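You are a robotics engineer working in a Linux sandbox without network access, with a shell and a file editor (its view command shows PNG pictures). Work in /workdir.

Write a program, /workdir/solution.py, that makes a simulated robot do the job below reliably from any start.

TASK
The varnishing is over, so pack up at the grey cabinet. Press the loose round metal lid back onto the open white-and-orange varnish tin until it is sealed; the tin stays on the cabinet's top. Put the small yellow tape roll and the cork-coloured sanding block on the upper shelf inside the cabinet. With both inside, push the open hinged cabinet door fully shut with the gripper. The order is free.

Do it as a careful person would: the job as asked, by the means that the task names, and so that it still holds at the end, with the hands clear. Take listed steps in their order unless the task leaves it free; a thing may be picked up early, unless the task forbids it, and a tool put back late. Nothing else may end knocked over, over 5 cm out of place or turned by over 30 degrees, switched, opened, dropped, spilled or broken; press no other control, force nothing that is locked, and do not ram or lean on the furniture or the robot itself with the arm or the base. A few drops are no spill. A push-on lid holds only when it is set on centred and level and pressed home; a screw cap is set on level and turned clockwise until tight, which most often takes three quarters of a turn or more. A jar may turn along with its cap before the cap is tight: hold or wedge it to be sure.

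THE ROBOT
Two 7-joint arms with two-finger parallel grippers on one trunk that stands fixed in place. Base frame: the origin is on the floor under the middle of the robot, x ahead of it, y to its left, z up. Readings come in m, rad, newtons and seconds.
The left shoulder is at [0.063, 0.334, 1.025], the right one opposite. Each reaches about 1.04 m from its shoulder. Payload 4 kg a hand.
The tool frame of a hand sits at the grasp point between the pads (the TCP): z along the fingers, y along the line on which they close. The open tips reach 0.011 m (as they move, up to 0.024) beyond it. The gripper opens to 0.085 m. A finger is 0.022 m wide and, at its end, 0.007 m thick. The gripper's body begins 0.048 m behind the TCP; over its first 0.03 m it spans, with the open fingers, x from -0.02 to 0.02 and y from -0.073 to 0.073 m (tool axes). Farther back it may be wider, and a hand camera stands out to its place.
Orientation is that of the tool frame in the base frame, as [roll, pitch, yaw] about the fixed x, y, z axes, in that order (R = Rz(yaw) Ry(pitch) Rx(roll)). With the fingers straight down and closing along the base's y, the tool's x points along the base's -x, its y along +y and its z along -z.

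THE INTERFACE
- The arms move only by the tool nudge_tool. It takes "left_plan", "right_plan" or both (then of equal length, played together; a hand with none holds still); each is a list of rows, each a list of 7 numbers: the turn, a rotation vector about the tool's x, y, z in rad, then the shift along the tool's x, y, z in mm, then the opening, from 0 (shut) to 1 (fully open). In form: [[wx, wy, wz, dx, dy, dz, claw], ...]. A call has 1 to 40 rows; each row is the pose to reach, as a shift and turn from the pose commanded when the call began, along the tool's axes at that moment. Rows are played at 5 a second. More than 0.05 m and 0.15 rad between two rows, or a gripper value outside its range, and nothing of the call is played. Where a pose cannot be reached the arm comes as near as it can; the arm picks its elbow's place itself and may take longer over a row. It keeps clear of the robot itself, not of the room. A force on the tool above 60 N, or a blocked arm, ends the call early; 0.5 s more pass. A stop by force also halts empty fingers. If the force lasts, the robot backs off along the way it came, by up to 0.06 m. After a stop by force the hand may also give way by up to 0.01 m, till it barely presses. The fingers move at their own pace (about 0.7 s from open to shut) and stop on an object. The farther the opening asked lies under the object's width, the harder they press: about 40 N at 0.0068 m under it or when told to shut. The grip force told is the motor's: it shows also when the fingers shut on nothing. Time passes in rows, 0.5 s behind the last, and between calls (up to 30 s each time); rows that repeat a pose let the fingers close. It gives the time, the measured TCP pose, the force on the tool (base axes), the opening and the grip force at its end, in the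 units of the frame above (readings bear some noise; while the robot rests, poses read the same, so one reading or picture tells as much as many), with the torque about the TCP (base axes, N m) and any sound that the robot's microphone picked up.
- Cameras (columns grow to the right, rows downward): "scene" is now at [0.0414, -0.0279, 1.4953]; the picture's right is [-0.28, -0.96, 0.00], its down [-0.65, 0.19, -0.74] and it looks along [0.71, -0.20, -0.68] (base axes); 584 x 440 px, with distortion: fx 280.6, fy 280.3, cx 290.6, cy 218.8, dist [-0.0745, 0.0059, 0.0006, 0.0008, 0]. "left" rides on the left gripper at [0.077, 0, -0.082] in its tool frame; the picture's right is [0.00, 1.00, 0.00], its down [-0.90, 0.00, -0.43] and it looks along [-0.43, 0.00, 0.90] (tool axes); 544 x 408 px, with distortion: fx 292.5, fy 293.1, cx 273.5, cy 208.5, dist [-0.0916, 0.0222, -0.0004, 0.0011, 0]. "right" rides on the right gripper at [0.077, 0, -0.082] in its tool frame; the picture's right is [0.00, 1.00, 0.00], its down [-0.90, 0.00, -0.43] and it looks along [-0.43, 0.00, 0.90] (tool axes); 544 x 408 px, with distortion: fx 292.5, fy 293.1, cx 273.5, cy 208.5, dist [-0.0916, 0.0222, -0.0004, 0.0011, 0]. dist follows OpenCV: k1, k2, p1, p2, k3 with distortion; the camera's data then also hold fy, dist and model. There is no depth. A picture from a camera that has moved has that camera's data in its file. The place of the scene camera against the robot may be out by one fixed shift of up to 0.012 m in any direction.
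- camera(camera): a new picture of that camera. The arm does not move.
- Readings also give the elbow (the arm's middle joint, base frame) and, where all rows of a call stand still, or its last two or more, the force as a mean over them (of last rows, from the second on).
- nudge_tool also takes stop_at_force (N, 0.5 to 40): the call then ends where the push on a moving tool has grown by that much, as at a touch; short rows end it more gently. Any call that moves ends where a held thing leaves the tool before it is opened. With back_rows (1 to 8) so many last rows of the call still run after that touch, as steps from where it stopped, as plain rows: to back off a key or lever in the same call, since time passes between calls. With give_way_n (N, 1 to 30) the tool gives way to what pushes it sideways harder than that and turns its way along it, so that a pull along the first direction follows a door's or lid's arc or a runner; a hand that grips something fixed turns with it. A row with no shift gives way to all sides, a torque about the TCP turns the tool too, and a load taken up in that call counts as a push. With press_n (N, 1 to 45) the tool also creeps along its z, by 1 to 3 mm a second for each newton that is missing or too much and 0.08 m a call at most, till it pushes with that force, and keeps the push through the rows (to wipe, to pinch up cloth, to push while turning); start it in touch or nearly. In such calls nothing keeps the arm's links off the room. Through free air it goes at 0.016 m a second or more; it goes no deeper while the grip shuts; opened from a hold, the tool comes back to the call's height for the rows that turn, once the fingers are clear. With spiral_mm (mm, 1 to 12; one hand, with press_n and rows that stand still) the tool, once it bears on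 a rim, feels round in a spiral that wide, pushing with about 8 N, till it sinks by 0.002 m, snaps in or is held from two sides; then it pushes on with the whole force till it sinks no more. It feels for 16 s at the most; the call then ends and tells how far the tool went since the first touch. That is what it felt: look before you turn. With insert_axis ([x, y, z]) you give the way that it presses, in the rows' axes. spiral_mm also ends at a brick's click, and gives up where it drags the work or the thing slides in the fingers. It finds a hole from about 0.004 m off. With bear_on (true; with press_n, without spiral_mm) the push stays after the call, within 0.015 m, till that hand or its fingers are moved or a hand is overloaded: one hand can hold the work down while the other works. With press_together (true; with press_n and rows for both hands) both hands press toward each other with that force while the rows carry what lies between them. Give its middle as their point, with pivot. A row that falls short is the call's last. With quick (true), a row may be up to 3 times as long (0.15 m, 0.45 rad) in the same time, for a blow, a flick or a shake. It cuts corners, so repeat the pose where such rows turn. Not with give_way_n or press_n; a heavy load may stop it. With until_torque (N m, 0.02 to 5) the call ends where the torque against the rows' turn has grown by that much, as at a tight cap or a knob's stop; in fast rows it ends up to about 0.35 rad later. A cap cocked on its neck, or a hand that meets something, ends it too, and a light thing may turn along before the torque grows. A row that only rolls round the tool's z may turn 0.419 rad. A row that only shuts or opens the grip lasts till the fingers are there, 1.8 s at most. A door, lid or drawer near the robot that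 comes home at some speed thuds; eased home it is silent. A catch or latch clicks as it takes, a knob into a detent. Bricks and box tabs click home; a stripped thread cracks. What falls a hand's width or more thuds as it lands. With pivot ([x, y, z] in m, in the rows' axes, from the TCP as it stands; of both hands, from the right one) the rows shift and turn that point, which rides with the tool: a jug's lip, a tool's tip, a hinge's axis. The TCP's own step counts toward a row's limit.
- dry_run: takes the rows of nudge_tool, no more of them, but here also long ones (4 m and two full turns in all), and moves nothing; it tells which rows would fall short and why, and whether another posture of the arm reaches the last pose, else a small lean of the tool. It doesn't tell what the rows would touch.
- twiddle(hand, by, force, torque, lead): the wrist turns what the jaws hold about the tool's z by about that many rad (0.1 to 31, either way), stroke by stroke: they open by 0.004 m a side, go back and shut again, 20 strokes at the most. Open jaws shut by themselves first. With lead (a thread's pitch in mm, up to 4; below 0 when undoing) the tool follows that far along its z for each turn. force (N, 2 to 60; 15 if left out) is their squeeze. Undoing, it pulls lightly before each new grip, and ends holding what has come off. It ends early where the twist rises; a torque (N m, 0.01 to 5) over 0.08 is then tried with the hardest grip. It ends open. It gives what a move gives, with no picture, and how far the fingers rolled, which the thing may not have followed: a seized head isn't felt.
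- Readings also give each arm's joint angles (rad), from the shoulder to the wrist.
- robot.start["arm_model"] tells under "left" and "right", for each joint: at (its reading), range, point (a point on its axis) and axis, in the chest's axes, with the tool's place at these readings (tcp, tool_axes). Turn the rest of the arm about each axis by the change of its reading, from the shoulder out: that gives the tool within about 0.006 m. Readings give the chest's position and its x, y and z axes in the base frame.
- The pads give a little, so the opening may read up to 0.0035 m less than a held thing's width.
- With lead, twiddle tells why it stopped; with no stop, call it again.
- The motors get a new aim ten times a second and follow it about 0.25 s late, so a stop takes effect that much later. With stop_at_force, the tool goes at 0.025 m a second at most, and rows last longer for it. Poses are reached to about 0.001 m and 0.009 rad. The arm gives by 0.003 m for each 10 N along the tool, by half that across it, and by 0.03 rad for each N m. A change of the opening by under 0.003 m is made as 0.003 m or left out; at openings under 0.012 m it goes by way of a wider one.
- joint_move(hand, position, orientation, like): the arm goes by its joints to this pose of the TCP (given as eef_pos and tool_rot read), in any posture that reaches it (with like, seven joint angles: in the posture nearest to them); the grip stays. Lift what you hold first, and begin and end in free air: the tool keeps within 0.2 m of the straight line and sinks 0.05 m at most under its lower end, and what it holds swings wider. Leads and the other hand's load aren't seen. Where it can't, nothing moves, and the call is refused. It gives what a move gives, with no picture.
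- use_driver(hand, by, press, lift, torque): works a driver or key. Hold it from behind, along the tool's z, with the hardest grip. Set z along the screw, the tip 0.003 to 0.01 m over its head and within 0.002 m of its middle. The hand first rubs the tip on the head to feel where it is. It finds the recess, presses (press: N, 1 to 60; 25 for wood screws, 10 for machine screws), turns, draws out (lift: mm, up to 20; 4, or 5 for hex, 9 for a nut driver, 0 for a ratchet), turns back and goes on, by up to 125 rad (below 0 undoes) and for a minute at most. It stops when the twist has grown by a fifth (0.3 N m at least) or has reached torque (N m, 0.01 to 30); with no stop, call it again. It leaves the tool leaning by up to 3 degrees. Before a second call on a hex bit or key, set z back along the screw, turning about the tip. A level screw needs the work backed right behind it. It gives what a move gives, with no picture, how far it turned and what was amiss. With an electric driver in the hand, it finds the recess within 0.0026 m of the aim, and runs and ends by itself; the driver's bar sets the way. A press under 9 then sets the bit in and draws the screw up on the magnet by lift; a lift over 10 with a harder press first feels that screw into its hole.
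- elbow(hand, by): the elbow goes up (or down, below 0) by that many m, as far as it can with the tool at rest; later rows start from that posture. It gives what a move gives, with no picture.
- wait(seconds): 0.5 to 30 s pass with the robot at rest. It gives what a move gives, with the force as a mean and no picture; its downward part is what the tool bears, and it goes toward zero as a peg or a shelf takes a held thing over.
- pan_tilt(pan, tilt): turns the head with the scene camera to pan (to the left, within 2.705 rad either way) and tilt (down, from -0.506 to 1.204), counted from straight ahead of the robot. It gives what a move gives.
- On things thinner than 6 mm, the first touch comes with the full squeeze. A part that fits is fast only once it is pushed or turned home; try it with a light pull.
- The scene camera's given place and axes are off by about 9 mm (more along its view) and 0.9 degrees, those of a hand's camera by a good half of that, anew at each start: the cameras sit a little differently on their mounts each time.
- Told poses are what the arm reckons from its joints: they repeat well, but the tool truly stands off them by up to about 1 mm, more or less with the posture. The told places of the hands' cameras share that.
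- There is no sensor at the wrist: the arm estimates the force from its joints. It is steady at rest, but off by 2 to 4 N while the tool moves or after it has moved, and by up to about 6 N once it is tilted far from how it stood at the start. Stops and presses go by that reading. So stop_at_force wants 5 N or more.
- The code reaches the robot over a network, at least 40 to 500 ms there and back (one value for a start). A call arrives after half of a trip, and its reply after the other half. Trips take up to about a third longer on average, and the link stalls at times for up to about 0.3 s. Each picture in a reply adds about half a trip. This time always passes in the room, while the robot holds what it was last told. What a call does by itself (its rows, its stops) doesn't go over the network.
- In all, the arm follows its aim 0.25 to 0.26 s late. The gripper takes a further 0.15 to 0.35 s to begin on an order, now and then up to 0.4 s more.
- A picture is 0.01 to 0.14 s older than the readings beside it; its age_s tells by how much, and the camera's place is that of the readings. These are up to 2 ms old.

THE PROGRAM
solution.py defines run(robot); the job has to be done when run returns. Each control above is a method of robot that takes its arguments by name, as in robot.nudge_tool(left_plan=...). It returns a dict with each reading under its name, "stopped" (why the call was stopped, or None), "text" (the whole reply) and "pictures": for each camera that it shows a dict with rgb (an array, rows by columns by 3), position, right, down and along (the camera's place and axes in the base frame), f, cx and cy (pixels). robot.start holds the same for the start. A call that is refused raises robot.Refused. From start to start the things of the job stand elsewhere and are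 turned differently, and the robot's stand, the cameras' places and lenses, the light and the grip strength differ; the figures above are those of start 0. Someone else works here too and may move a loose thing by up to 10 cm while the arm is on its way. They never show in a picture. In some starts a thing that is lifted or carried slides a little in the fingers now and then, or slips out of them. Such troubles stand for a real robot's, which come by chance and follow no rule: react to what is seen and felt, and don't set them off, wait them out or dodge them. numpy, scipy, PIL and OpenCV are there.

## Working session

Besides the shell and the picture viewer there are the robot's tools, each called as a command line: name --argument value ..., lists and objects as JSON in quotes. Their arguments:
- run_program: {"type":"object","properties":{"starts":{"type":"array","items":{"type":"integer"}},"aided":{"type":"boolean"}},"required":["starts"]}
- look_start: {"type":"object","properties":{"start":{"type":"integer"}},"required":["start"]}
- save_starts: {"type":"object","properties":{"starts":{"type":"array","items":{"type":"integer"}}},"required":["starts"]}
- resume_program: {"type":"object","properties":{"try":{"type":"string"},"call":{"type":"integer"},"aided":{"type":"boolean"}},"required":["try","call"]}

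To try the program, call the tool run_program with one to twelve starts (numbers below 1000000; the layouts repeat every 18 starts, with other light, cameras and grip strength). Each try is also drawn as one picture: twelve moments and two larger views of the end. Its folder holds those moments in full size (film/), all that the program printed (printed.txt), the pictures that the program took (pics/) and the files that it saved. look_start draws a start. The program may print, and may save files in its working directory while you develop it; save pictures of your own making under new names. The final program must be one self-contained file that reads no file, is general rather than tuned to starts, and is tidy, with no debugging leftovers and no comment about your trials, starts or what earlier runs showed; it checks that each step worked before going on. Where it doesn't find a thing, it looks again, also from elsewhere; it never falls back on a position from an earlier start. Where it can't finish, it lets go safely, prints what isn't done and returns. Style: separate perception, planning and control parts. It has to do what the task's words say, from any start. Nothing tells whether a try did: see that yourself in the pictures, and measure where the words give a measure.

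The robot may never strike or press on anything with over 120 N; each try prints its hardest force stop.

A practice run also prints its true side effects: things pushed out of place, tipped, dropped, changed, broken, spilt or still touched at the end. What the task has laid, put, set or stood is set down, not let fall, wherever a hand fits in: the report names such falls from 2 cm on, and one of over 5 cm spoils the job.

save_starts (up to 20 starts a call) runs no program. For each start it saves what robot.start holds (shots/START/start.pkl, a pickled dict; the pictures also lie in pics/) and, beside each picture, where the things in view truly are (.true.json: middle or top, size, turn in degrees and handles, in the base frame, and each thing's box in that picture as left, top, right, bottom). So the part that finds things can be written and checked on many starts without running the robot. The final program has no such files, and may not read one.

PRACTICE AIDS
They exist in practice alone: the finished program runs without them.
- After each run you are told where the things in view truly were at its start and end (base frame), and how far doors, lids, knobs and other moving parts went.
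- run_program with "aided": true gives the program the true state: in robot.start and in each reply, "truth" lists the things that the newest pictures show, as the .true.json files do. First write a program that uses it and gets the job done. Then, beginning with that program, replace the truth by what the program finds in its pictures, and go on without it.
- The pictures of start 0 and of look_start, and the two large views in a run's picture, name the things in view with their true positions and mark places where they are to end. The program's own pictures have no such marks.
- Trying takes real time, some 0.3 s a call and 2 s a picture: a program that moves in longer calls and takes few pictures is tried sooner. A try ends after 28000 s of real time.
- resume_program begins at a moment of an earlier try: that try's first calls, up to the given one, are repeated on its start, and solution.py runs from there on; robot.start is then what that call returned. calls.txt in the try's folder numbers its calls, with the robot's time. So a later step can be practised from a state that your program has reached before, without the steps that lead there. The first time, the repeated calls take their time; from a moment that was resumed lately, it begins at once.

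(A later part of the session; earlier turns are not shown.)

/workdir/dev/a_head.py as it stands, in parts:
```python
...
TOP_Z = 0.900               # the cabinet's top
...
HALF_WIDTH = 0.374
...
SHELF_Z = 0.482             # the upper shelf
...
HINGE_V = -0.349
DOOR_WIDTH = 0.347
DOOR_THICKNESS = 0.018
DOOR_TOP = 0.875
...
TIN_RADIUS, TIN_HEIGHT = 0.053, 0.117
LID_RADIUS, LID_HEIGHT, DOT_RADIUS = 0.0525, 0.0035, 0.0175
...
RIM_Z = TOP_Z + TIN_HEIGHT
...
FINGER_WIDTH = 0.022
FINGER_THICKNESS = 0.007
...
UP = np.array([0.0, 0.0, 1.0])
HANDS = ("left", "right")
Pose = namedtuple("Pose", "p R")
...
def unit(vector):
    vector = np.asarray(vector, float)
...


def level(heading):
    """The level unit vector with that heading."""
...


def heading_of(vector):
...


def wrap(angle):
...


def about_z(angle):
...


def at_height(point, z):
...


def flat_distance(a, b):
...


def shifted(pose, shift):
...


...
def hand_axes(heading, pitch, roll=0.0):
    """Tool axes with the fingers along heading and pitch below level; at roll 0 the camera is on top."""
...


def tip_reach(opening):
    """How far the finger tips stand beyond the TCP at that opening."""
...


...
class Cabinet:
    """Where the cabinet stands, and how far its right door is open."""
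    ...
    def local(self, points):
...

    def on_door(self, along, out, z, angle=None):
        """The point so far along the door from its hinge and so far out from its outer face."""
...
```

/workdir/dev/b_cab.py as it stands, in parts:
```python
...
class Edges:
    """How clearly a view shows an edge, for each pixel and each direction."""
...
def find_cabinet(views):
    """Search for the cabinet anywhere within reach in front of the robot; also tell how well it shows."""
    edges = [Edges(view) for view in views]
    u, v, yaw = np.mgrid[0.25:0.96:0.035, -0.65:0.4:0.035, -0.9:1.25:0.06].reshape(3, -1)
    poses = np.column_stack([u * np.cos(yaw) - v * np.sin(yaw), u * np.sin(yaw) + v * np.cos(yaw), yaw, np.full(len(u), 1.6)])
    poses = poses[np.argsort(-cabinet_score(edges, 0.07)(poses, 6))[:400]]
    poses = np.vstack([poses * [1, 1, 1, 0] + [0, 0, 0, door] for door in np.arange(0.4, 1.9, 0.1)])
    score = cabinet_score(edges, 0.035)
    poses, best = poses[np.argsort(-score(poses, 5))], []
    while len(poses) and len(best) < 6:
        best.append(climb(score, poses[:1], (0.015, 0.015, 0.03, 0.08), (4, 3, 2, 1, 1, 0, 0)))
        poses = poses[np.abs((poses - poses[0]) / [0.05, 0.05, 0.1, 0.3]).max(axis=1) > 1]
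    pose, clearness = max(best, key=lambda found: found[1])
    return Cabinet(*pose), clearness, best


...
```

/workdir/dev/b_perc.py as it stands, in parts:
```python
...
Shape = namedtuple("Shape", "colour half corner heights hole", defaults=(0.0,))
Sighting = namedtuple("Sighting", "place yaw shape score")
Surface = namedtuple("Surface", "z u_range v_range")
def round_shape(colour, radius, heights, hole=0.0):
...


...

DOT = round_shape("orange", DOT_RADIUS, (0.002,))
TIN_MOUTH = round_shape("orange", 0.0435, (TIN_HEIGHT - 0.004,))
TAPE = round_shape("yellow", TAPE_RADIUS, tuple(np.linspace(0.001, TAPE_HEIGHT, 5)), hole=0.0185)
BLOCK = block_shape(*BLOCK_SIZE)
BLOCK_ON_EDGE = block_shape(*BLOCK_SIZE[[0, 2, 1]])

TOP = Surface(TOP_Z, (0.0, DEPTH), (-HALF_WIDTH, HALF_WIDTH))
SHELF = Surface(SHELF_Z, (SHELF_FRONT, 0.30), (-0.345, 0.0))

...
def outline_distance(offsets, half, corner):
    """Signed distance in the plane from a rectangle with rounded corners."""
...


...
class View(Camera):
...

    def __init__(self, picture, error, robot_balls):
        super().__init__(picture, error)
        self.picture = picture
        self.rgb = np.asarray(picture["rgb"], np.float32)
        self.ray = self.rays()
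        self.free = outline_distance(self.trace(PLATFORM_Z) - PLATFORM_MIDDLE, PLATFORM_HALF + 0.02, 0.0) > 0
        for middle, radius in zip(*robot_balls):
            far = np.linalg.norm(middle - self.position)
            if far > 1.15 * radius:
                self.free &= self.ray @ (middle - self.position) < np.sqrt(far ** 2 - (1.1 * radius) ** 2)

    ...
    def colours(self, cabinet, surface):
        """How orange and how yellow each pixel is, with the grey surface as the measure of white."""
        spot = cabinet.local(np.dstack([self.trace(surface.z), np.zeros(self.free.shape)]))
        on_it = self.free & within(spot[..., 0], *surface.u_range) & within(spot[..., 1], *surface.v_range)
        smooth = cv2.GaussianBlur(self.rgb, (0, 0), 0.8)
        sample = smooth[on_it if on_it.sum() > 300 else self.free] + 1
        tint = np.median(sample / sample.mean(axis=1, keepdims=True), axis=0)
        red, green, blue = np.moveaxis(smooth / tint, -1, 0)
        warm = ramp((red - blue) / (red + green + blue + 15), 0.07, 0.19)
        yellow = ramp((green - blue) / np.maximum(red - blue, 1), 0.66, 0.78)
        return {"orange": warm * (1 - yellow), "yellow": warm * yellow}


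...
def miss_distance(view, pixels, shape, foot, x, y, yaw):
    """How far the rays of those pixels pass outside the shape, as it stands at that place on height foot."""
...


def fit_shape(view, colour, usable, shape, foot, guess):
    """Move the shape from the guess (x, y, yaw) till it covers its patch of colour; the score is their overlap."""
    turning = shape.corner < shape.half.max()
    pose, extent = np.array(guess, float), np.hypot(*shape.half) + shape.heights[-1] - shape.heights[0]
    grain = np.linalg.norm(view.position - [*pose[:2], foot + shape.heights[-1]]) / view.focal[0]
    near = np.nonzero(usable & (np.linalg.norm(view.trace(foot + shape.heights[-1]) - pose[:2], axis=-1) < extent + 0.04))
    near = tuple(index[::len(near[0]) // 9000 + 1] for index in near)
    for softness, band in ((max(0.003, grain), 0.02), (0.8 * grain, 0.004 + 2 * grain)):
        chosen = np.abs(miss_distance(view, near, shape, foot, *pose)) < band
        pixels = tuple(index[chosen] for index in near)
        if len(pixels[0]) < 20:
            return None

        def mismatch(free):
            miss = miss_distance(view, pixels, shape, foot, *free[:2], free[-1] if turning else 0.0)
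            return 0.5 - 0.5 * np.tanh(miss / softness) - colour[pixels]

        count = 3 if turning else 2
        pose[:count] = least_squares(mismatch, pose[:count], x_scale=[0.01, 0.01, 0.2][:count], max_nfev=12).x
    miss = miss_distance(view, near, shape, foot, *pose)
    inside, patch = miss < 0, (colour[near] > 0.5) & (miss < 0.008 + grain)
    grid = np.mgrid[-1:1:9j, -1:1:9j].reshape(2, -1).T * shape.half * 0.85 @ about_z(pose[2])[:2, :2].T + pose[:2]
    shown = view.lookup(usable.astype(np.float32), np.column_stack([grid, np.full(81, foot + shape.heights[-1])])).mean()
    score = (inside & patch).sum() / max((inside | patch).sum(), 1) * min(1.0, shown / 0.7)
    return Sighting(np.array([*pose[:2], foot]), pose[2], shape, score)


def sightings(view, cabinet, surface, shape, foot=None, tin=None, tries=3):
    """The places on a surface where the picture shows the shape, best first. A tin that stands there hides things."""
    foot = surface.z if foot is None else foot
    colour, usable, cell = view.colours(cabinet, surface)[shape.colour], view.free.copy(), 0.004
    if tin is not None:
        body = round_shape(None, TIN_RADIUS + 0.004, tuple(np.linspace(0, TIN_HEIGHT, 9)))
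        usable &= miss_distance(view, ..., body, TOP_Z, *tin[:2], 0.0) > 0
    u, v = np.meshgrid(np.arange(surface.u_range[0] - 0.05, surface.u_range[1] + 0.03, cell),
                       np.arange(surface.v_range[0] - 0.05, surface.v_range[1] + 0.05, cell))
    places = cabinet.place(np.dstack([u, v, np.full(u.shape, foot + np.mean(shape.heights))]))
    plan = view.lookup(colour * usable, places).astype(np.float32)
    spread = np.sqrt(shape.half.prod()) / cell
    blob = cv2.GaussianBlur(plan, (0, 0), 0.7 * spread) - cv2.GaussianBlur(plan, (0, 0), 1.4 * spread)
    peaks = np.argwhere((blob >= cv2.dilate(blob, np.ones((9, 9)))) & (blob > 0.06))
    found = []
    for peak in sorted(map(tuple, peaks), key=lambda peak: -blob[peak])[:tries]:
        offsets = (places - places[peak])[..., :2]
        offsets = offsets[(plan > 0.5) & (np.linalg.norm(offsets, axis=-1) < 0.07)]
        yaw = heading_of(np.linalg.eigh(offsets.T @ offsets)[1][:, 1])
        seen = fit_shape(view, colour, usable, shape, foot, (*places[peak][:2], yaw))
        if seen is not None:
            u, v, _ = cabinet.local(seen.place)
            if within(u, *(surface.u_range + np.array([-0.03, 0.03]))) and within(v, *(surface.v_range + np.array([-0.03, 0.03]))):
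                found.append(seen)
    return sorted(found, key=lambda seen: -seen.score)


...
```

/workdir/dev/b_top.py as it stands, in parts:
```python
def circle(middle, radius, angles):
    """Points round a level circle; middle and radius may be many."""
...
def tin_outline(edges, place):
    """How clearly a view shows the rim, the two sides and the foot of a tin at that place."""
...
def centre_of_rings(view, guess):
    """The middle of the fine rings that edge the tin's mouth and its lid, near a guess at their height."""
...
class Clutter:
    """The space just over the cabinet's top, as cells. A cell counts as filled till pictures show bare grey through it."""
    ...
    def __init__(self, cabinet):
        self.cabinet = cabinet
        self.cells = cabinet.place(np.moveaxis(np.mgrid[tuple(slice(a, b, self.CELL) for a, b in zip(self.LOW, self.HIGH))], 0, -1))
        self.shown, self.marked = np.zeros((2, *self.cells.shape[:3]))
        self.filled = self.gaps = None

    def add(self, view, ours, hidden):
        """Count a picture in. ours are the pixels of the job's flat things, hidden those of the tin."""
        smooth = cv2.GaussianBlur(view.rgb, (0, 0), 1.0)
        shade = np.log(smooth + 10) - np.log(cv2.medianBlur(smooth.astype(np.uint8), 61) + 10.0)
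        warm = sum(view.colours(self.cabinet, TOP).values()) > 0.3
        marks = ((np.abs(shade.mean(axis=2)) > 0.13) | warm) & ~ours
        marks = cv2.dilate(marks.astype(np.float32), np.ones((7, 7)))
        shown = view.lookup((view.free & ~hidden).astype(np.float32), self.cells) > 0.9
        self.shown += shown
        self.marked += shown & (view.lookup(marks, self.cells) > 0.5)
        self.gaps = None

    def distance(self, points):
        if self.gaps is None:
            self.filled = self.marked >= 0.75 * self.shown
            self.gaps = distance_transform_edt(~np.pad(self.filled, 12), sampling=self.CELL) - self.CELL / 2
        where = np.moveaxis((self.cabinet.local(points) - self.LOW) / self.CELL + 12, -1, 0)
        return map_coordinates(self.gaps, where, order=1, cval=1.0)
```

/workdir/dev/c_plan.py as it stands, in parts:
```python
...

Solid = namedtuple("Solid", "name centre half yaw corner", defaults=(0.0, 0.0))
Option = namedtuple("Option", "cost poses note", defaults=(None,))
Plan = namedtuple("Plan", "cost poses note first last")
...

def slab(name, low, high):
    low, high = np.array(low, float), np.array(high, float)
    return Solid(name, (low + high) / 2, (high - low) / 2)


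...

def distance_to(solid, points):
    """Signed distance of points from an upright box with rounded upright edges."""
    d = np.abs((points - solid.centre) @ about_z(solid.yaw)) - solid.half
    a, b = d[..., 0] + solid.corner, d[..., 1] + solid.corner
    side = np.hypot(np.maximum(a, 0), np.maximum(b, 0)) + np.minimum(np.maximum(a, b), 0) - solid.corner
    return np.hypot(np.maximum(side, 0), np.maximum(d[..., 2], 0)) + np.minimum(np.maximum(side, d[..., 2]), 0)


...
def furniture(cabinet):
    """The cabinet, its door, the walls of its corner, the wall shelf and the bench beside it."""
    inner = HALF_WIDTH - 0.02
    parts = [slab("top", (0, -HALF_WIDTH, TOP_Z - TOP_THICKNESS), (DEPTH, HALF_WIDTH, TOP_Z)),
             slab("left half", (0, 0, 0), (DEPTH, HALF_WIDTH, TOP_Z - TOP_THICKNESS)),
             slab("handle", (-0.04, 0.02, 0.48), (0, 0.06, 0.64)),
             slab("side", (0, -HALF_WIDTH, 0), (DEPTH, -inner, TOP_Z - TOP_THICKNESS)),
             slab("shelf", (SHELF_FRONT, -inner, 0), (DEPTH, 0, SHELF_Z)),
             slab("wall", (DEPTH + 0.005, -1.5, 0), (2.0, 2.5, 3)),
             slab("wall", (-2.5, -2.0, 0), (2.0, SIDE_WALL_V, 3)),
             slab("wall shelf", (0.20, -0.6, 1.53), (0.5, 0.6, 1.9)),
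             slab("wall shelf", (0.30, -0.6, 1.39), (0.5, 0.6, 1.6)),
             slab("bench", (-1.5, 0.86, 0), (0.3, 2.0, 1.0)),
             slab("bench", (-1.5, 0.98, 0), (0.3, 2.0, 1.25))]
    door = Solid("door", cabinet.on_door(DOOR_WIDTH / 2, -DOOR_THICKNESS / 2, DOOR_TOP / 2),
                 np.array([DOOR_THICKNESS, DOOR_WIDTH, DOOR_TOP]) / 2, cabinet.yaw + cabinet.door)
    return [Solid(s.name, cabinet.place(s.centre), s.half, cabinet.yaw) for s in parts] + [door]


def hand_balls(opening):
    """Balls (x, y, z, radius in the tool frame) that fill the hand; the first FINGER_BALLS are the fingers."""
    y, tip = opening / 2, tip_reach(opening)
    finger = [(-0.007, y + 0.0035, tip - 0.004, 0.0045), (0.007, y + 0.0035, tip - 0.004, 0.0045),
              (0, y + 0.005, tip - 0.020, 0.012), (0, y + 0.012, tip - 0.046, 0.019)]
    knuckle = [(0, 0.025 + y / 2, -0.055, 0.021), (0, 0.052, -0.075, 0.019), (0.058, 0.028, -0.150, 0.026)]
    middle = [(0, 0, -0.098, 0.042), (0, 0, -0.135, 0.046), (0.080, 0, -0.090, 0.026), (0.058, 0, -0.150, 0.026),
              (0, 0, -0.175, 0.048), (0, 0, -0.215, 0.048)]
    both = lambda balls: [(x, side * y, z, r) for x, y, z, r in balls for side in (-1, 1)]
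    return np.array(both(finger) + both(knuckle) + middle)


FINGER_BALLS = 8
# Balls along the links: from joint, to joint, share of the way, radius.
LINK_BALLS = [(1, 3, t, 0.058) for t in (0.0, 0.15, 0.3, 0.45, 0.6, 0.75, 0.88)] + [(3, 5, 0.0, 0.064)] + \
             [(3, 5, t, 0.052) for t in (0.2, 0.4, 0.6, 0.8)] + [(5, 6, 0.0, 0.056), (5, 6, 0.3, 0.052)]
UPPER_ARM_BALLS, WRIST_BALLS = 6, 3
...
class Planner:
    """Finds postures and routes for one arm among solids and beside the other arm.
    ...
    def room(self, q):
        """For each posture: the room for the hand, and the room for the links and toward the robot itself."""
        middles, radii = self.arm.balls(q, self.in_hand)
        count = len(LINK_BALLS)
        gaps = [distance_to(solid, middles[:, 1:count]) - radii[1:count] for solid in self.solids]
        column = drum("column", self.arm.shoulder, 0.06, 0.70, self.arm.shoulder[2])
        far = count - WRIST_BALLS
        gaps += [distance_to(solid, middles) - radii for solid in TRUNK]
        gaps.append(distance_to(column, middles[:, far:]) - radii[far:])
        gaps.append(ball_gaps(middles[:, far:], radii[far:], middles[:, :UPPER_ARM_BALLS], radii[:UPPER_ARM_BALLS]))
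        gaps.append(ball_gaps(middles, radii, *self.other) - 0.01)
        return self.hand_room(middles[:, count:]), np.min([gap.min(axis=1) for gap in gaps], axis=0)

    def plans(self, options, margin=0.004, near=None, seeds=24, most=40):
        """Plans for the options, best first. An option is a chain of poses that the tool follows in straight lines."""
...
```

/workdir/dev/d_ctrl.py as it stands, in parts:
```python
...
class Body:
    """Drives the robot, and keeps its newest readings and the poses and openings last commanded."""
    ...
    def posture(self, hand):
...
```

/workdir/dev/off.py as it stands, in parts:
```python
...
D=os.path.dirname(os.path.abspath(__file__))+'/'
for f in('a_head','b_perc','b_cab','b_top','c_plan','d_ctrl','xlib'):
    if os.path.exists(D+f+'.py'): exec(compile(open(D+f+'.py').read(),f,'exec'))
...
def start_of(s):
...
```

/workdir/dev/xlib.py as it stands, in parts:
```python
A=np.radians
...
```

```bash
cd /workdir/dev; python - <<'E'
s=open('c_plan.py').read()
s=s.replace('''Solid = namedtuple("Solid", "name centre half yaw corner", defaults=(0.0, 0.0))
Option''','''Option''')
s=s.replace('''def slab(name''','''class Solid(namedtuple("Solid", "name centre half yaw corner", defaults=(0.0, 0.0))):
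    """An upright box with rounded upright edges."""

    def distance(self, points):
        offsets = (points - self.centre) @ about_z(self.yaw)
        side, end = outline_distance(offsets[..., :2], self.half[:2], self.corner), np.abs(offsets[..., 2]) - self.half[2]
        return np.hypot(np.maximum(side, 0), np.maximum(end, 0)) + np.minimum(np.maximum(side, end), 0)


def slab(name''')
a=s.index('def distance_to'); b=s.index('TRUNK =')
s=s[:a]+s[b:]
s=s.replace('distance_to(solid, ','solid.distance(').replace('distance_to(column, ','column.distance(')
s=s.replace('''"""The cabinet, its door, the walls''','''"""The cabinet without its right door, the walls''')
s=s.replace("inner = HALF_WIDTH - 0.02","inner = -HINGE_V")
a=s.index('    door = Solid("door"'); b=s.index('def hand_balls')
s=s[:a]+'''    return [Solid(s.name, cabinet.place(s.centre), s.half, cabinet.yaw) for s in parts]


def door_solids(cabinet, angle):
    """The right door and its handle, at that angle."""
    yaw = cabinet.yaw + angle
    return [Solid("door", cabinet.on_door(DOOR_WIDTH / 2, -DOOR_THICKNESS / 2, DOOR_TOP / 2, angle),
                  np.array([DOOR_THICKNESS, DOOR_WIDTH, DOOR_TOP]) / 2, yaw),
            Solid("handle", cabinet.on_door(DOOR_WIDTH - 0.04, 0.02, 0.56, angle), np.array([0.02, 0.02, 0.08]), yaw)]


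def thing_solid(name, thing):
    """The room that a thing takes, with what is in doubt about its place."""
    shape, doubt = BODIES.get(name, thing.shape), min(thing.doubt, 0.03)
    height = shape.heights[-1]
    return Solid(name, thing.place + UP * height / 2, np.r_[shape.half + doubt, height / 2], thing.yaw, shape.corner + doubt)


'''+s[b:]
open('c_plan.py','w').write(s)

s=open('b_perc.py').read()
s=s.replace('Sighting = namedtuple("Sighting", "place yaw shape score")','Sighting = namedtuple("Sighting", "place yaw shape score doubt", defaults=(1.0, 0.0))')
s=s.replace('DOT_RADIUS, (0.002,))','DOT_RADIUS, (LID_HEIGHT,))')
s=s.replace('''
TOP = Surface''','''# The whole of those things that are known by a patch on them.
BODIES = {"tin": round_shape(None, TIN_RADIUS, tuple(np.linspace(0, TIN_HEIGHT + LID_HEIGHT, 9))),
          "lid": round_shape(None, LID_RADIUS, (LID_HEIGHT,))}

TOP = Surface''')
s=s.replace('''    def __init__(self, picture, error, robot_balls):
        super().__init__(picture, error)
        self.picture = picture
''','''    def __init__(self, picture, error, robot_balls, doubt=0.0):
        super().__init__(picture, error)
        self.picture, self.doubt, self.tints = picture, doubt, {}
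''')
s=s.replace('''        spot = cabinet.local(np.dstack''','''        if surface not in self.tints:
            self.tints[surface] = self.measure_colours(cabinet, surface)
        return self.tints[surface]

    def measure_colours(self, cabinet, surface):
        spot = cabinet.local(np.dstack''')
s=s.replace('''    return Sighting(np.array([*pose[:2], foot]), pose[2], shape, score)''','''    place = np.array([*pose[:2], foot])
    sight = view.position - place - UP * shape.heights[-1]
    return Sighting(place, pose[2], shape, score, view.doubt + 0.008 * (sight @ sight) / max(sight[2], 0.01))''')
s=s.replace('''def sightings(view, cabinet, surface, shape, foot=None, tin=None, tries=3):
    """The places on a surface where the picture shows the shape, best first. A tin that stands there hides things."""''','''def covered(view, thing, shape, margin):
    """The pixels that a thing of that shape covers."""
    return miss_distance(view, ..., shape._replace(hole=0.0), thing.place[2], *thing.place[:2], thing.yaw) < margin


def sightings(view, cabinet, surface, shape, foot=None, hidden=False, tries=3):
    """The places on a surface where the picture, but for its hidden pixels, shows the shape; best first."""''')
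s=s.replace('''view.free.copy(), 0.004
    if tin is not None:
        body = round_shape(None, TIN_RADIUS + 0.004, tuple(np.linspace(0, TIN_HEIGHT, 9)))
        usable &= miss_distance(view, ..., body, TOP_Z, *tin[:2], 0.0) > 0
''','''view.free & ~np.array(hidden), 0.004
''')
open('b_perc.py','w').write(s)

s=open('b_cab.py').read()
s=s.replace("return Cabinet(*pose), clearness, best","return Cabinet(*pose), clearness")
open('b_cab.py','w').write(s)

s=open('b_top.py').read()
s=s.replace('''    def add(self, view, ours, hidden):
        """Count a picture in. ours are the pixels of the job's flat things, hidden those of the tin."""''','''    def add(self, view, ours, hidden):
        """Count a picture in. ours are the pixels of the job's flat things, hidden those of the tin."""''')
s=s.replace('''        self.filled = self.gaps = None
''','''        self.gaps = None
''')
s=s.replace('''    def distance(self, points):
        if self.gaps is None:
            self.filled = self.marked >= 0.75 * self.shown
            self.gaps = distance_transform_edt(~np.pad(self.filled, 12), sampling=self.CELL) - self.CELL / 2
''','''    def leave_out(self, place, radius):
        """Take the cells round a place as empty, since a known thing stands there."""
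        self.shown += 5 * (np.linalg.norm((self.cells - place)[..., :2], axis=-1) < radius)
        self.gaps = None

    def distance(self, points):
        if self.gaps is None:
            filled = self.marked >= 0.75 * self.shown
            self.gaps = distance_transform_edt(~np.pad(filled, 12), sampling=self.CELL) - self.CELL / 2
''')
s+='''

class Scene:
    """What is known of the cabinet and of the things of the job."""

    SHAPES = {"lid": (DOT,), "tape": (TAPE,), "block": (BLOCK, BLOCK_ON_EDGE)}
    LIKELY = 0.72           # the least score of a sighting that is believed
    NEARBY = 0.14           # how far from its last place a thing is still taken to be the same

    def __init__(self, cabinet):
        self.cabinet, self.clutter = cabinet, Clutter(cabinet)
        self.wanted = {"tin", "lid", "tape", "block"}       # what is to be found on the top
        self.on_top, self.on_shelf = {}, {}
        self.tin_open = True

    def tin_pixels(self, view):
        tin = self.on_top.get("tin")
        if tin is None:
            return np.zeros(view.free.shape, bool)
        return covered(view, tin, BODIES["tin"], 0.004 + min(0.03, tin.doubt + view.doubt))

    def spot(self, view, name):
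        """The view's best sighting of a thing on the top, near its last place if it has one; or None."""
        if name == "tin":
            found = sightings(view, self.cabinet, TOP, TIN_MOUTH)
            edges = Edges(view, 2.5) if found else None
            found = [seen._replace(score=min(seen.score + 0.1, 0.5 + 1.5 * tin_outline(edges, seen.place))) for seen in found]
        else:
            hidden = self.tin_pixels(view)
            found = [seen for shape in self.SHAPES[name] for seen in sightings(view, self.cabinet, TOP, shape, hidden=hidden)]
        if name in self.on_top:
            found = [seen for seen in found if flat_distance(seen.place, self.on_top[name].place) < self.NEARBY]
        return self.best(found)

    def best(self, found):
        return max((seen for seen in found if seen.score > self.LIKELY), key=lambda seen: seen.score, default=None)

    def spot_lid_on_tin(self, view):
        found = sightings(view, self.cabinet, TOP, DOT, foot=RIM_Z)
        return self.best(seen for seen in found if flat_distance(seen.place, self.on_top["tin"].place) < self.NEARBY)

    def spot_on_shelf(self, view, name):
        return self.best(seen for shape in self.SHAPES[name] for seen in sightings(view, self.cabinet, SHELF, shape))

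    def take_in(self, view, target=None):
        """Bring the places on the top up to date with a view; return its sighting of the target, if any."""
        found = {}
        for name in ("tin", "lid", "tape", "block"):
            seen = self.spot(view, name) if name in self.wanted and (self.tin_open or name != "tin") else None
            if seen is None:
                continue
            if name == "tin" and seen.doubt < 0.003:
                seen = seen._replace(place=at_height(centre_of_rings(view, at_height(seen.place, RIM_Z - 0.001)), TOP_Z))
            known, found[name] = self.on_top.get(name), seen
            sure = name == target or known is None or seen.score > 0.8
            if sure and (known is None or seen.doubt < known.doubt
                         or flat_distance(seen.place, known.place) > seen.doubt + known.doubt):
                self.on_top[name] = seen
        return found.get(target)

    def carve(self, view):
        """Learn from a view where the top is bare."""
        ours = np.zeros(view.free.shape, bool)
        for name, thing in self.on_top.items():
            if name == "tin":
                self.clutter.leave_out(thing.place, TIN_RADIUS + 0.02)
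            else:
                ours |= covered(view, thing, BODIES.get(name, thing.shape), 0.008)
        self.clutter.add(view, ours, self.tin_pixels(view))
'''
open('b_top.py','w').write(s)
E
cat > c_opts.py <<'E'


HAND_CAMERA = np.array([0.077, 0.0, -0.082])    # in the tool frame
HOVER = 0.065               # how high over a grasp the hand stops for a last look

LID_AT_EDGE = 0.027         # how far behind the front edge the lid's middle is brought, so that it overhangs
PINCH_DEPTH = 0.016         # how far the fingers reach over the lid
PUSH_OPENING, PINCH_OPENING, RELEASE_OPENING, CENTRING_OPENING = 0.04, 0.04, 0.03, 0.06
LID_LOAD = [(x, 0.0, tip_reach(0) - PINCH_DEPTH + LID_RADIUS + z, 0.004) for x, z, _ in circle(0.0, 0.049, np.arange(12) * np.pi / 6)]
GRASP_PITCHES = np.radians([30, 40, 50, 60, 70, 80, 90])
DOOR_AJAR = np.radians(35)  # how far the door is swung from above, before it is pushed home from the front


def degrees(first, last, step):
    return np.radians(np.arange(first, last + step / 2, step))


def tip_pose(point, axes, opening):
    """The pose in which the lowest edge of the finger tips is at the point."""
    return Pose(point - axes @ [-FINGER_WIDTH / 2, 0.0, tip_reach(opening)], axes)


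def pointing(point, heading, pitch, distance, roll=0.0):
    axes = hand_axes(heading, pitch, roll)
    return Pose(point - axes[:, 2] * distance, axes)


def in_sight(pose, point, solids):
    """Does the hand's camera, in that pose, have a clear line to the point?"""
    camera = pose.p + pose.R @ HAND_CAMERA
    line = np.linspace(camera, point + 0.05 * unit(camera - point), 20)
    return all(solid.distance(line).min() > 0.02 for solid in solids)


def parking_options(hand):
    side = 1 if hand == "left" else -1
    return [Option(8 * abs(x - 0.12) + 8 * abs(y - 0.52) + 5 * abs(z - 1.22), [Pose(np.array([x, side * y, z]), hand_axes(heading, np.pi / 2))])
            for x in (0.12, 0.22, 0.32) for y in (0.32, 0.42, 0.52) for z in (1.12, 1.22) for heading in degrees(-180, 120, 60)]


def look_options(point, distance, heading, pitch, blinds):
    """Poses that show the point; the nearer to that distance, heading and pitch the better."""
    options = [Option(2 * abs(turn) + 3 * abs(tilt - pitch) + 12 * more, [pointing(point, heading + turn, tilt, distance + more)])
               for turn in degrees(-75, 75, 15) for tilt in degrees(15, 85, 10) for more in (0.0, 0.07, 0.15)]
    return [option for option in options if in_sight(option.poses[0], point, blinds)]


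def calibration_options(point, heading, pitch, blinds):
    """Chains of poses that show the point from near and far, with the hand rolled both ways."""
    options = [Option(2 * abs(turn) + 4 * abs(tilt - pitch) + 20 * (near - 0.12),
                      [pointing(point, heading + turn, tilt, near + more, np.radians(roll))
                       for more, roll in ((0.12, 0), (0, 0), (0, 90), (0, -80), (0.12, -80))])
               for turn in degrees(-45, 45, 15) for tilt in degrees(35, 75, 10) for near in (0.12, 0.17)]
    return [option for option in options if all(in_sight(pose, point, blinds) for pose in option.poses)]


def grasp_width(shape):
    return 2 * shape.half[1]


def grasp_pose(place, shape, heading, pitch):
    """The pose that holds a thing across its width, as it lies at that place with its length along the heading."""
    axes, height = hand_axes(heading, pitch), shape.heights[-1]
    past_middle = min(0.4 * height, 0.014) * np.cos(pitch) - FINGER_WIDTH / 2 * np.sin(pitch)
    return tip_pose(place + level(heading) * past_middle + UP * max(0.003, height - 0.024), axes, grasp_width(shape))


def load_balls(shape, pitch):
    """Balls in the tool frame that fill a held thing."""
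    radius, pose = min(0.015, shape.heights[-1] / 2), grasp_pose(np.zeros(3), shape, 0.0, pitch)
    if shape.corner == shape.half[0]:
        middles = circle(0.0, shape.corner - radius, degrees(0, 315, 45))
    else:
        middles = np.mgrid[-1:1:5j, -1:1:3j, 0:1].reshape(3, -1).T * np.r_[shape.half - radius + 0.003, 0]
    return np.column_stack([(middles + UP * radius - pose.p) @ pose.R, np.full(len(middles), radius)])


def grasp_headings(thing):
    round_thing = thing.shape.corner == thing.shape.half[0]
    return degrees(-180, 170, 10) if round_thing else thing.yaw + np.array([0.0, np.pi])


def grasp_chain(thing, heading, pitch):
    grasp = grasp_pose(thing.place, thing.shape, heading, pitch)
    return [shifted(grasp, UP * HOVER), grasp]


def grasp_options(thing, pitches, outward):
    return [Option(0.5 * abs(wrap(heading - outward)) + abs(pitch - 0.9), grasp_chain(thing, heading, pitch), (heading, pitch))
            for heading in grasp_headings(thing) for pitch in pitches]


def shelf_options(cabinet, shape, pitch):
    """Chains that bring a held thing in over the shelf and down onto it. The sides are filled first."""
    options = []
    for u in (0.115, 0.15, 0.21):
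        for v in (-0.075, -0.10, -0.14, -0.18, -0.22, -0.26):
            for turn in degrees(-45, 45, 15):
                place = cabinet.place([u, v, SHELF_Z])
                down = grasp_pose(place, shape, cabinet.yaw + turn, pitch)
                over = shifted(down, UP * 0.045)
                outside = shifted(over, UP * 0.02 - level(cabinet.yaw + turn) * (u + 0.08) / np.cos(turn))
                options.append(Option(0.5 * abs(turn) + 4 * abs(u - 0.14) - 6 * abs(v + 0.17), [outside, over, down], place))
    return options


def staging_options(cabinet, shape, pitch, toward):
    """Chains that set a held thing down on the front of the top, pointing away from a shoulder at toward."""
    options = []
    for u in (0.085, 0.125, 0.165):
        for v in np.arange(-0.28, 0.29, 0.04):
            place = cabinet.place([u, v, TOP_Z])
            for turn in degrees(-180, 165, 15):
                askew = abs((turn + np.pi / 2) % np.pi - np.pi / 2)
                down = grasp_pose(place, shape, heading_of(place - toward) + turn, pitch)
                options.append(Option(3 * askew + 8 * abs(flat_distance(place, toward) - 0.6) + 3 * u,
                                      [shifted(down, UP * HOVER), down], (place, heading_of(place - toward) + turn)))
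    return [option for option in options if option.cost < 5]


def lid_push_options(cabinet, lid, obstacles):
    """Chains in which the two finger tips come down behind the lid and draw it to the front edge."""
    behind, options = np.sqrt(LID_RADIUS ** 2 - (PUSH_OPENING / 2) ** 2), []
    for turn in degrees(-60, 60, 15):
        heading = cabinet.yaw + turn
        goal = lid.place - level(heading) * (cabinet.local(lid.place)[0] - LID_AT_EDGE) / np.cos(turn)
        swept = np.linspace(lid.place, goal, 12)[1:] + UP * 0.002
        if abs(cabinet.local(goal)[1]) > HALF_WIDTH - 0.08 or any(s.distance(swept).min() < LID_RADIUS - 0.003 for s in obstacles):
            continue
        for pitch in degrees(60, 90, 10):
            start, end = (tip_pose(point + UP * 0.001, hand_axes(heading, pitch), PUSH_OPENING)
                          for point in (lid.place + level(heading) * (behind + 0.008), goal + level(heading) * behind))
            options.append(Option(2 * abs(turn) + abs(pitch - 1.22), [shifted(start, UP * HOVER), start, end, shifted(end, UP * HOVER)]))
    return options


def pinch_pose(middle, heading, roll):
    """The pose in which the level hand pinches the near edge of a lid whose underside has that middle."""
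    point = middle + UP * 0.0025 - level(heading) * (LID_RADIUS - PINCH_DEPTH + tip_reach(0))
    return Pose(point, hand_axes(heading, 0.0, roll))


def set_on_chain(tin, heading, roll):
    """Over the tin, down, and away. The lid is set on short of the middle, so that the lower finger passes the rim."""
    down = pinch_pose(at_height(tin.place, RIM_Z + 0.0005) - level(heading) * (PINCH_DEPTH + 0.005), heading, roll)
    return [shifted(down, UP * 0.09 - level(heading) * 0.01), shifted(down, UP * 0.025), down, shifted(down, -level(heading) * 0.045)]


def set_on_options(cabinet, tin, roll):
    return [Option(0.3 * abs(turn), set_on_chain(tin, cabinet.yaw + turn, roll), cabinet.yaw + turn) for turn in degrees(-90, 75, 15)]


def pinch_chain(lid, heading, roll):
    """Down in front of the lid, in over its edge, and up."""
    pinch = pinch_pose(lid.place, heading, roll)
    before = shifted(pinch, -level(heading) * 0.04)
    return [shifted(before, UP * 0.11), before, pinch, shifted(pinch, UP * 0.03), shifted(pinch, UP * 0.15)]


def pinch_options(cabinet, lid, rolls):
    return [Option(1.5 * abs(turn), pinch_chain(lid, cabinet.yaw + turn, roll), (cabinet.yaw + turn, roll))
            for turn in degrees(-30, 30, 10) for roll in rolls]


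def centring_options(tin, heading, further):
    """Chains in which the two finger tips push the lid along the rim till they meet the tin."""
    contact, options = np.sqrt(TIN_RADIUS ** 2 - (CENTRING_OPENING / 2) ** 2) - 0.002 - further, []
    for turn in degrees(-30, 30, 7.5):
        axes = hand_axes(heading + turn, np.radians(15))
        end = Pose(at_height(tin.place, RIM_Z + 0.002) - level(heading + turn) * contact - axes[:, 2] * tip_reach(CENTRING_OPENING), axes)
        start = shifted(end, -level(heading + turn) * 0.06)
        options.append(Option(4 * abs(turn), [shifted(start, UP * 0.04), start, end]))
    return options


def press_chain(place, heading, pitch):
    on_lid = tip_pose(at_height(place, RIM_Z + LID_HEIGHT), hand_axes(heading, pitch), 0.0)
    return [shifted(on_lid, UP * HOVER - level(heading) * 0.02), shifted(on_lid, UP * 0.012), on_lid]


def press_options(place, outward):
    return [Option(0.5 * abs(turn) + 1.5 * abs(pitch - 1.15), press_chain(place, outward + turn, pitch), (outward + turn, pitch))
            for turn in degrees(-60, 60, 20) for pitch in degrees(40, 90, 10)]


def against_door(cabinet, angle, along, z, axes):
    """The pose in which the shut fingers just touch the door's outer face, with their tips at height z."""
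    pose, out = tip_pose(cabinet.on_door(along, 0.0, z, angle), axes, 0.0), -level(cabinet.yaw + angle)
    corners = np.array([[x, y, tip_reach(0) - back] for x in (-FINGER_WIDTH / 2, FINGER_WIDTH / 2)
                        for y in (-FINGER_THICKNESS, FINGER_THICKNESS) for back in np.arange(0.0, 0.04, 0.005)]) @ axes.T + pose.p
    depth = (cabinet.on_door(along, 0.0, z, angle) - corners[corners[:, 2] < DOOR_TOP + 0.002]) @ out
    return shifted(pose, out * depth.max())


def door_swing_options(cabinet):
    """Chains in which the shut fingers come down behind the door's top edge and swing it till it is ajar."""
    angles, options = np.linspace(cabinet.door + 0.08, DOOR_AJAR, 9), []
    for along in (0.19, 0.24, 0.29):
        for turn in degrees(-90, 60, 15):
            for pitch in degrees(55, 85, 10):
                for share in (0.0, 0.5):
                    arc = [against_door(cabinet, angle, along, DOOR_TOP - 0.024, hand_axes(cabinet.yaw + turn + share * (angle - angles[0]), pitch))
                           for angle in angles]
                    options.append(Option(5 * (0.29 - along) + 0.5 * share + abs(pitch - 1.3),
                                          [shifted(arc[0], UP * 0.07), *arc, shifted(arc[-1], UP * 0.07)]))
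    return options


def door_home_options(cabinet):
    """Chains in which the shut finger tips push the door's face from ajar to shut."""
    angles = np.linspace(cabinet.door + 0.2, 0.0, 6)
    return [Option(8 * (0.30 - along) + abs(turn) + abs(pitch - 0.35) + 3 * (0.82 - z),
                   [against_door(cabinet, angle, along, z, hand_axes(cabinet.yaw + turn, pitch)) for angle in angles])
            for along in (0.30, 0.26) for z in (0.82, 0.74) for turn in degrees(-45, 45, 15) for pitch in degrees(5, 50, 15)]
E
sed -i "s/'c_plan','d_ctrl'/'c_plan','c_opts','d_ctrl'/" off.py
cat > t11.py <<'E'
from off import *
def setup(s):
    R,cab,th=start_of(s); b=Body(R)
    if 'lid' not in th: th['lid']=dict(centre=cab.place([0.062,0.085,0.9]),yaw=0)
    T={n:Sighting(at_height(th[k]['centre'],0.9),A(th[k]['yaw']),sh,1,0.002) for n,k,sh in(('tin','wood varnish tin',TIN_MOUTH),('lid','lid',DOT),('tape','insulating tape',TAPE),('block','sanding block',BLOCK))}
    return R,cab,b,T
if __name__=='__main__':
  for s in map(int,sys.argv[1:]):
    R,cab,b,T=setup(s); t0=time.time()
    other={'left':'right','right':'left'}
    base=furniture(cab); door=door_solids(cab,cab.door); th=lambda *ex:[thing_solid(n,t) for n,t in T.items() if n not in ex]
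    q={h:b.posture(h) for h in HANDS}
    def balls(h): m,r=b.arms[h].balls(q[h],hand_balls(0.085)); return m[0],r
    def P(h,solids,opening,options,**kw):
        pl=Planner(b.arms[h],q[h],balls(other[h]),solids,opening,**kw).plans(options); return pl[0] if pl else None
    f=lambda p:'%.1f'%p.cost if p else '--'
    park={h:P(h,base+door+th(),0.085,parking_options(h)) for h in HANDS}; q['left']=park['left'].first
    out=['park',f(park['left']),f(park['right'])]
    lid=T['lid']; out+=['push',f(P('right',base+door+th('lid'),0.04,lid_push_options(cab,lid,th('lid')),touch=('top',)))]
    lid2=lid._replace(place=lid.place-cab.inward*(cab.local(lid.place)[0]-LID_AT_EDGE))
    for roll in (A(90),A(-90)):
        out+=['pinch',f(P('right',base+door+th('lid'),0.04,pinch_options(cab,lid2,[roll]),touch=('top','left half')))]
        p=P('right',base+door+th('lid'),0.03,set_on_options(cab,T['tin'],roll),touch=('tin',),load=LID_LOAD); out+=[f(p)]
        if p: H=p.note
    out+=['V',f(P('right',base+door+th('lid'),0.06,centring_options(T['tin'],H,0),touch=('tin',)))]
    out+=['press',f(P('right',base+door+th('lid'),0.0,press_options(T['tin'].place,heading_of(T['tin'].place-b.arms['right'].shoulder)),touch=('tin',)))]
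    sw=[x for a in np.linspace(DOOR_AJAR,cab.door,14) for x in door_solids(cab,a)]
    out+=['swing',f(P('right',base+sw+th('lid'),0,door_swing_options(cab),touch=('door',)))]
    c2=Cabinet(*cab.origin[:2],cab.yaw,DOOR_AJAR)
    out+=['home',f(P('right',base+door_solids(cab,0)+th('lid'),0,door_home_options(c2),touch=('door',)))]
    print(s,*out)
    for h in('right','left'):
        if h=='left': q['right']=park['right'].first
        out=[h,'shelf']+[f(P(h,base+door,0.085,shelf_options(cab,BLOCK,p),touch=('shelf',),load=load_balls(BLOCK,p))) for p in GRASP_PITCHES]
        for n in('tape','block'):
            out+=['|',n]+[f(P(h,base+door+th(n,'lid'),0.085,grasp_options(T[n],[p],heading_of(T[n].place-b.arms[h].shoulder)),touch=('top',))) for p in GRASP_PITCHES]
        print('    ',*out,round(time.time()-t0),flush=True)
E
(python t11.py $(seq 0 8) > /tmp/o1 2>&1 &  python t11.py $(seq 9 17) > /tmp/o2 2>&1; wait); cat /tmp/o1 /tmp/o2
```

```text
0 park 0.8 2.6 push -- pinch 0.8 0.8 pinch 1.4 1.2 V 1.3 press 1.0 swing 1.2 home 1.8
     right shelf 0.5 0.7 0.8 -- -- -- -- | tape 1.3 1.6 -- -- -- -- -- | block 1.6 1.3 -- -- -- -- -- 12
     left shelf 0.8 0.8 0.8 -- -- -- -- | tape 1.3 1.3 -- -- -- -- -- | block 1.8 1.6 1.5 1.6 1.8 2.0 2.4 15
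1 park 0.8 0.9 push 0.9 pinch 1.6 0.9 pinch 1.8 1.0 V 0.6 press 1.1 swing 0.9 home 1.2
     right shelf 0.7 0.6 0.6 -- -- -- -- | tape 1.3 1.1 1.0 -- -- -- -- | block 1.7 1.2 1.0 1.1 1.3 -- -- 8
     left shelf 1.3 1.1 1.0 -- -- -- -- | tape 1.4 1.0 0.8 1.0 1.2 1.4 2.5 | block 1.8 1.6 1.5 1.3 1.5 1.6 1.9 10
2 park 0.9 0.9 push 0.9 pinch 1.9 0.9 pinch 2.8 1.3 V 0.6 press 0.9 swing 1.0 home 1.9
     right shelf 0.9 0.8 0.8 -- -- -- -- | tape 1.3 1.0 0.8 1.0 1.2 -- -- | block -- -- -- -- -- -- -- 11
     left shelf 1.0 0.9 1.0 -- -- -- -- | tape 1.3 1.1 0.8 0.8 1.1 1.3 1.4 | block 3.9 2.8 1.5 1.3 1.1 1.4 1.6 16
3 park 1.1 0.7 push 0.8 pinch 1.9 1.0 pinch 1.5 0.8 V 1.0 press 1.0 swing 1.0 home 2.1
     right shelf 1.0 0.6 0.8 -- -- -- -- | tape 1.2 1.0 0.9 -- -- -- -- | block 1.3 1.0 0.8 1.0 1.2 1.4 1.9 8
     left shelf -- -- -- -- -- -- -- | tape -- -- -- -- -- -- -- | block 1.7 1.6 1.4 1.6 1.8 -- -- 10
4 park 1.0 0.9 push 0.9 pinch 2.3 0.9 pinch 2.6 1.2 V 0.5 press 1.0 swing 1.0 home 1.8
     right shelf 0.8 0.7 0.7 -- -- -- -- | tape 1.4 1.1 -- -- -- -- -- | block 1.2 1.1 1.0 1.1 1.4 1.6 -- 13
     left shelf 1.2 1.0 1.1 -- -- -- -- | tape 1.3 1.0 0.7 0.9 1.1 1.5 1.9 | block 3.1 2.9 2.6 1.7 1.6 1.6 1.4 17
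5 park 1.2 0.9 push 0.9 pinch 2.0 0.9 pinch 2.5 1.0 V 0.6 press 1.0 swing 0.9 home 1.8
     right shelf 0.8 0.7 0.7 -- -- -- -- | tape 1.2 1.0 0.8 1.0 1.2 1.7 -- | block -- -- -- -- -- -- -- 7
     left shelf 1.1 0.9 1.0 -- -- -- -- | tape 1.4 1.2 0.9 0.9 1.1 1.3 1.5 | block 3.6 3.1 1.8 1.5 1.4 1.5 1.6 14
6 park 0.9 2.2 push -- pinch 0.7 0.7 pinch 1.3 1.0 V 1.0 press 1.1 swing 1.3 home 1.8
     right shelf 0.5 0.7 0.7 -- -- -- -- | tape 1.5 1.4 1.1 -- -- -- -- | block 1.4 -- -- -- -- -- -- 7
     left shelf 0.8 0.8 0.8 -- -- -- -- | tape 1.4 1.0 0.9 1.1 1.3 -- -- | block 1.6 1.6 1.4 1.6 1.7 2.0 -- 10
7 park 0.8 1.0 push 0.9 pinch 2.1 0.9 pinch 2.4 1.3 V 0.6 press 1.0 swing 0.9 home 2.0
     right shelf 0.9 0.8 0.8 -- -- -- -- | tape 1.4 1.5 -- -- -- -- -- | block 1.9 1.7 1.6 1.6 1.6 1.9 -- 8
     left shelf 1.1 0.9 1.0 -- -- -- -- | tape 1.4 1.0 0.8 1.0 1.2 1.6 2.1 | block 3.2 2.5 2.0 2.1 1.8 1.7 1.9 14
8 park 0.8 0.9 push 1.1 pinch 1.3 0.9 pinch 1.4 1.0 V 1.0 press 1.3 swing 1.0 home 1.8
     right shelf 0.7 0.7 0.7 -- -- -- -- | tape 1.2 1.0 0.8 1.0 1.2 -- -- | block -- -- -- -- -- -- -- 9
     left shelf 0.9 0.8 0.9 -- -- -- -- | tape 1.4 1.2 0.9 0.9 1.1 1.3 1.5 | block -- -- -- 1.6 1.2 1.3 1.4 14
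9 park 0.8 0.9 push 1.1 pinch 1.3 0.9 pinch 1.4 1.0 V 0.9 press 1.3 swing 1.0 home 1.6
     right shelf 0.7 0.7 0.7 -- -- -- -- | tape 1.2 1.2 1.0 1.1 1.6 -- -- | block -- -- -- -- -- -- -- 14
     left shelf 0.9 0.8 0.9 -- -- -- -- | tape 1.4 1.1 0.9 1.0 1.2 1.7 -- | block 1.6 1.3 1.1 1.2 1.4 1.5 1.8 18
10 park 0.9 2.6 push -- pinch 0.8 0.8 pinch 1.1 1.0 V 1.0 press 1.4 swing 1.2 home 1.8
     right shelf 0.8 0.7 0.7 -- -- -- -- | tape 1.4 1.3 -- -- -- -- -- | block -- -- -- -- -- -- -- 5
     left shelf -- -- -- -- -- -- -- | tape 1.3 1.1 1.0 -- -- -- -- | block 1.4 1.2 0.9 1.1 1.4 -- -- 6
11 park 0.8 0.9 push 1.1 pinch 1.4 0.9 pinch 1.4 1.0 V 0.9 press 1.3 swing 0.8 home 1.2
     right shelf 0.7 0.7 0.7 -- -- -- -- | tape 1.5 1.3 1.3 1.9 -- -- -- | block -- -- -- -- -- -- -- 7
     left shelf 1.4 1.2 0.9 -- -- -- -- | tape 1.4 1.1 0.9 1.0 1.3 -- -- | block -- 3.8 2.8 1.6 1.3 1.4 1.6 9
12 park 0.8 1.0 push 1.0 pinch 1.6 0.9 pinch 2.0 1.0 V 0.9 press 0.9 swing 1.0 home 2.1
     right shelf 0.8 0.7 0.8 -- -- -- -- | tape 1.2 1.0 -- -- -- -- -- | block 1.3 0.9 0.8 1.0 -- -- -- 9
     left shelf 0.9 0.9 0.9 -- -- -- -- | tape 1.4 1.1 0.8 0.9 1.1 1.3 1.8 | block 1.8 1.6 1.5 1.6 1.6 1.7 1.9 15
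13 park 1.0 0.9 push 0.9 pinch 1.9 0.9 pinch 2.6 1.1 V 0.6 press 1.1 swing 0.9 home 1.5
     right shelf 0.8 0.7 0.7 -- -- -- -- | tape 1.2 1.1 1.4 -- -- -- -- | block -- -- -- -- 2.9 2.3 2.2 13
     left shelf 1.3 1.0 1.5 -- -- -- -- | tape 1.2 1.0 0.8 0.9 1.2 1.7 -- | block 3.0 2.3 2.1 2.0 2.0 1.7 1.5 17
14 park 0.9 0.9 push 0.9 pinch 1.6 0.9 pinch 1.9 1.2 V 0.7 press 1.0 swing 0.9 home 1.4
     right shelf 0.7 0.7 0.7 -- -- -- -- | tape 1.9 1.8 2.0 -- -- -- -- | block 1.7 1.7 1.5 1.7 1.7 1.8 2.0 8
     left shelf 1.3 1.1 1.0 -- -- -- -- | tape 1.4 1.1 0.9 1.0 1.2 1.5 -- | block 2.6 2.0 1.8 1.8 1.8 2.0 2.1 11
15 park 1.1 0.9 push 1.0 pinch 1.3 0.8 pinch 1.1 1.0 V 0.7 press 1.6 swing 0.8 home 1.2
     right shelf 0.7 0.7 0.7 -- -- -- -- | tape 1.1 1.0 0.9 1.1 -- -- -- | block 1.7 1.6 1.5 1.6 -- -- -- 8
     left shelf 1.3 1.2 0.9 -- -- -- -- | tape 1.5 1.1 0.8 0.9 1.1 1.3 1.5 | block -- 2.4 1.7 1.2 1.4 1.6 1.8 11
16 park 1.1 0.7 push 0.8 pinch 2.4 1.1 pinch 2.2 0.8 V 0.9 press 1.0 swing 0.8 home 1.9
     right shelf 0.8 0.8 0.8 -- -- -- -- | tape 1.2 1.1 1.3 -- -- -- -- | block -- -- -- -- -- -- -- 8
     left shelf 1.1 0.9 1.0 -- -- -- -- | tape 1.4 1.1 0.8 1.0 1.2 1.5 1.9 | block 3.3 2.2 1.7 1.5 1.4 1.5 1.7 13
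17 park 0.8 1.0 push -- pinch 1.4 1.0 pinch 1.3 0.9 V 0.9 press 1.1 swing 1.0 home 2.2
     right shelf 0.7 0.7 0.7 -- -- -- -- | tape -- -- -- -- -- -- -- | block -- -- -- -- -- -- -- 6
     left shelf 0.5 0.5 0.5 -- -- -- -- | tape 1.3 1.0 0.7 0.8 1.1 1.3 1.8 | block 1.8 1.6 1.3 1.3 1.5 1.6 1.8 12
```

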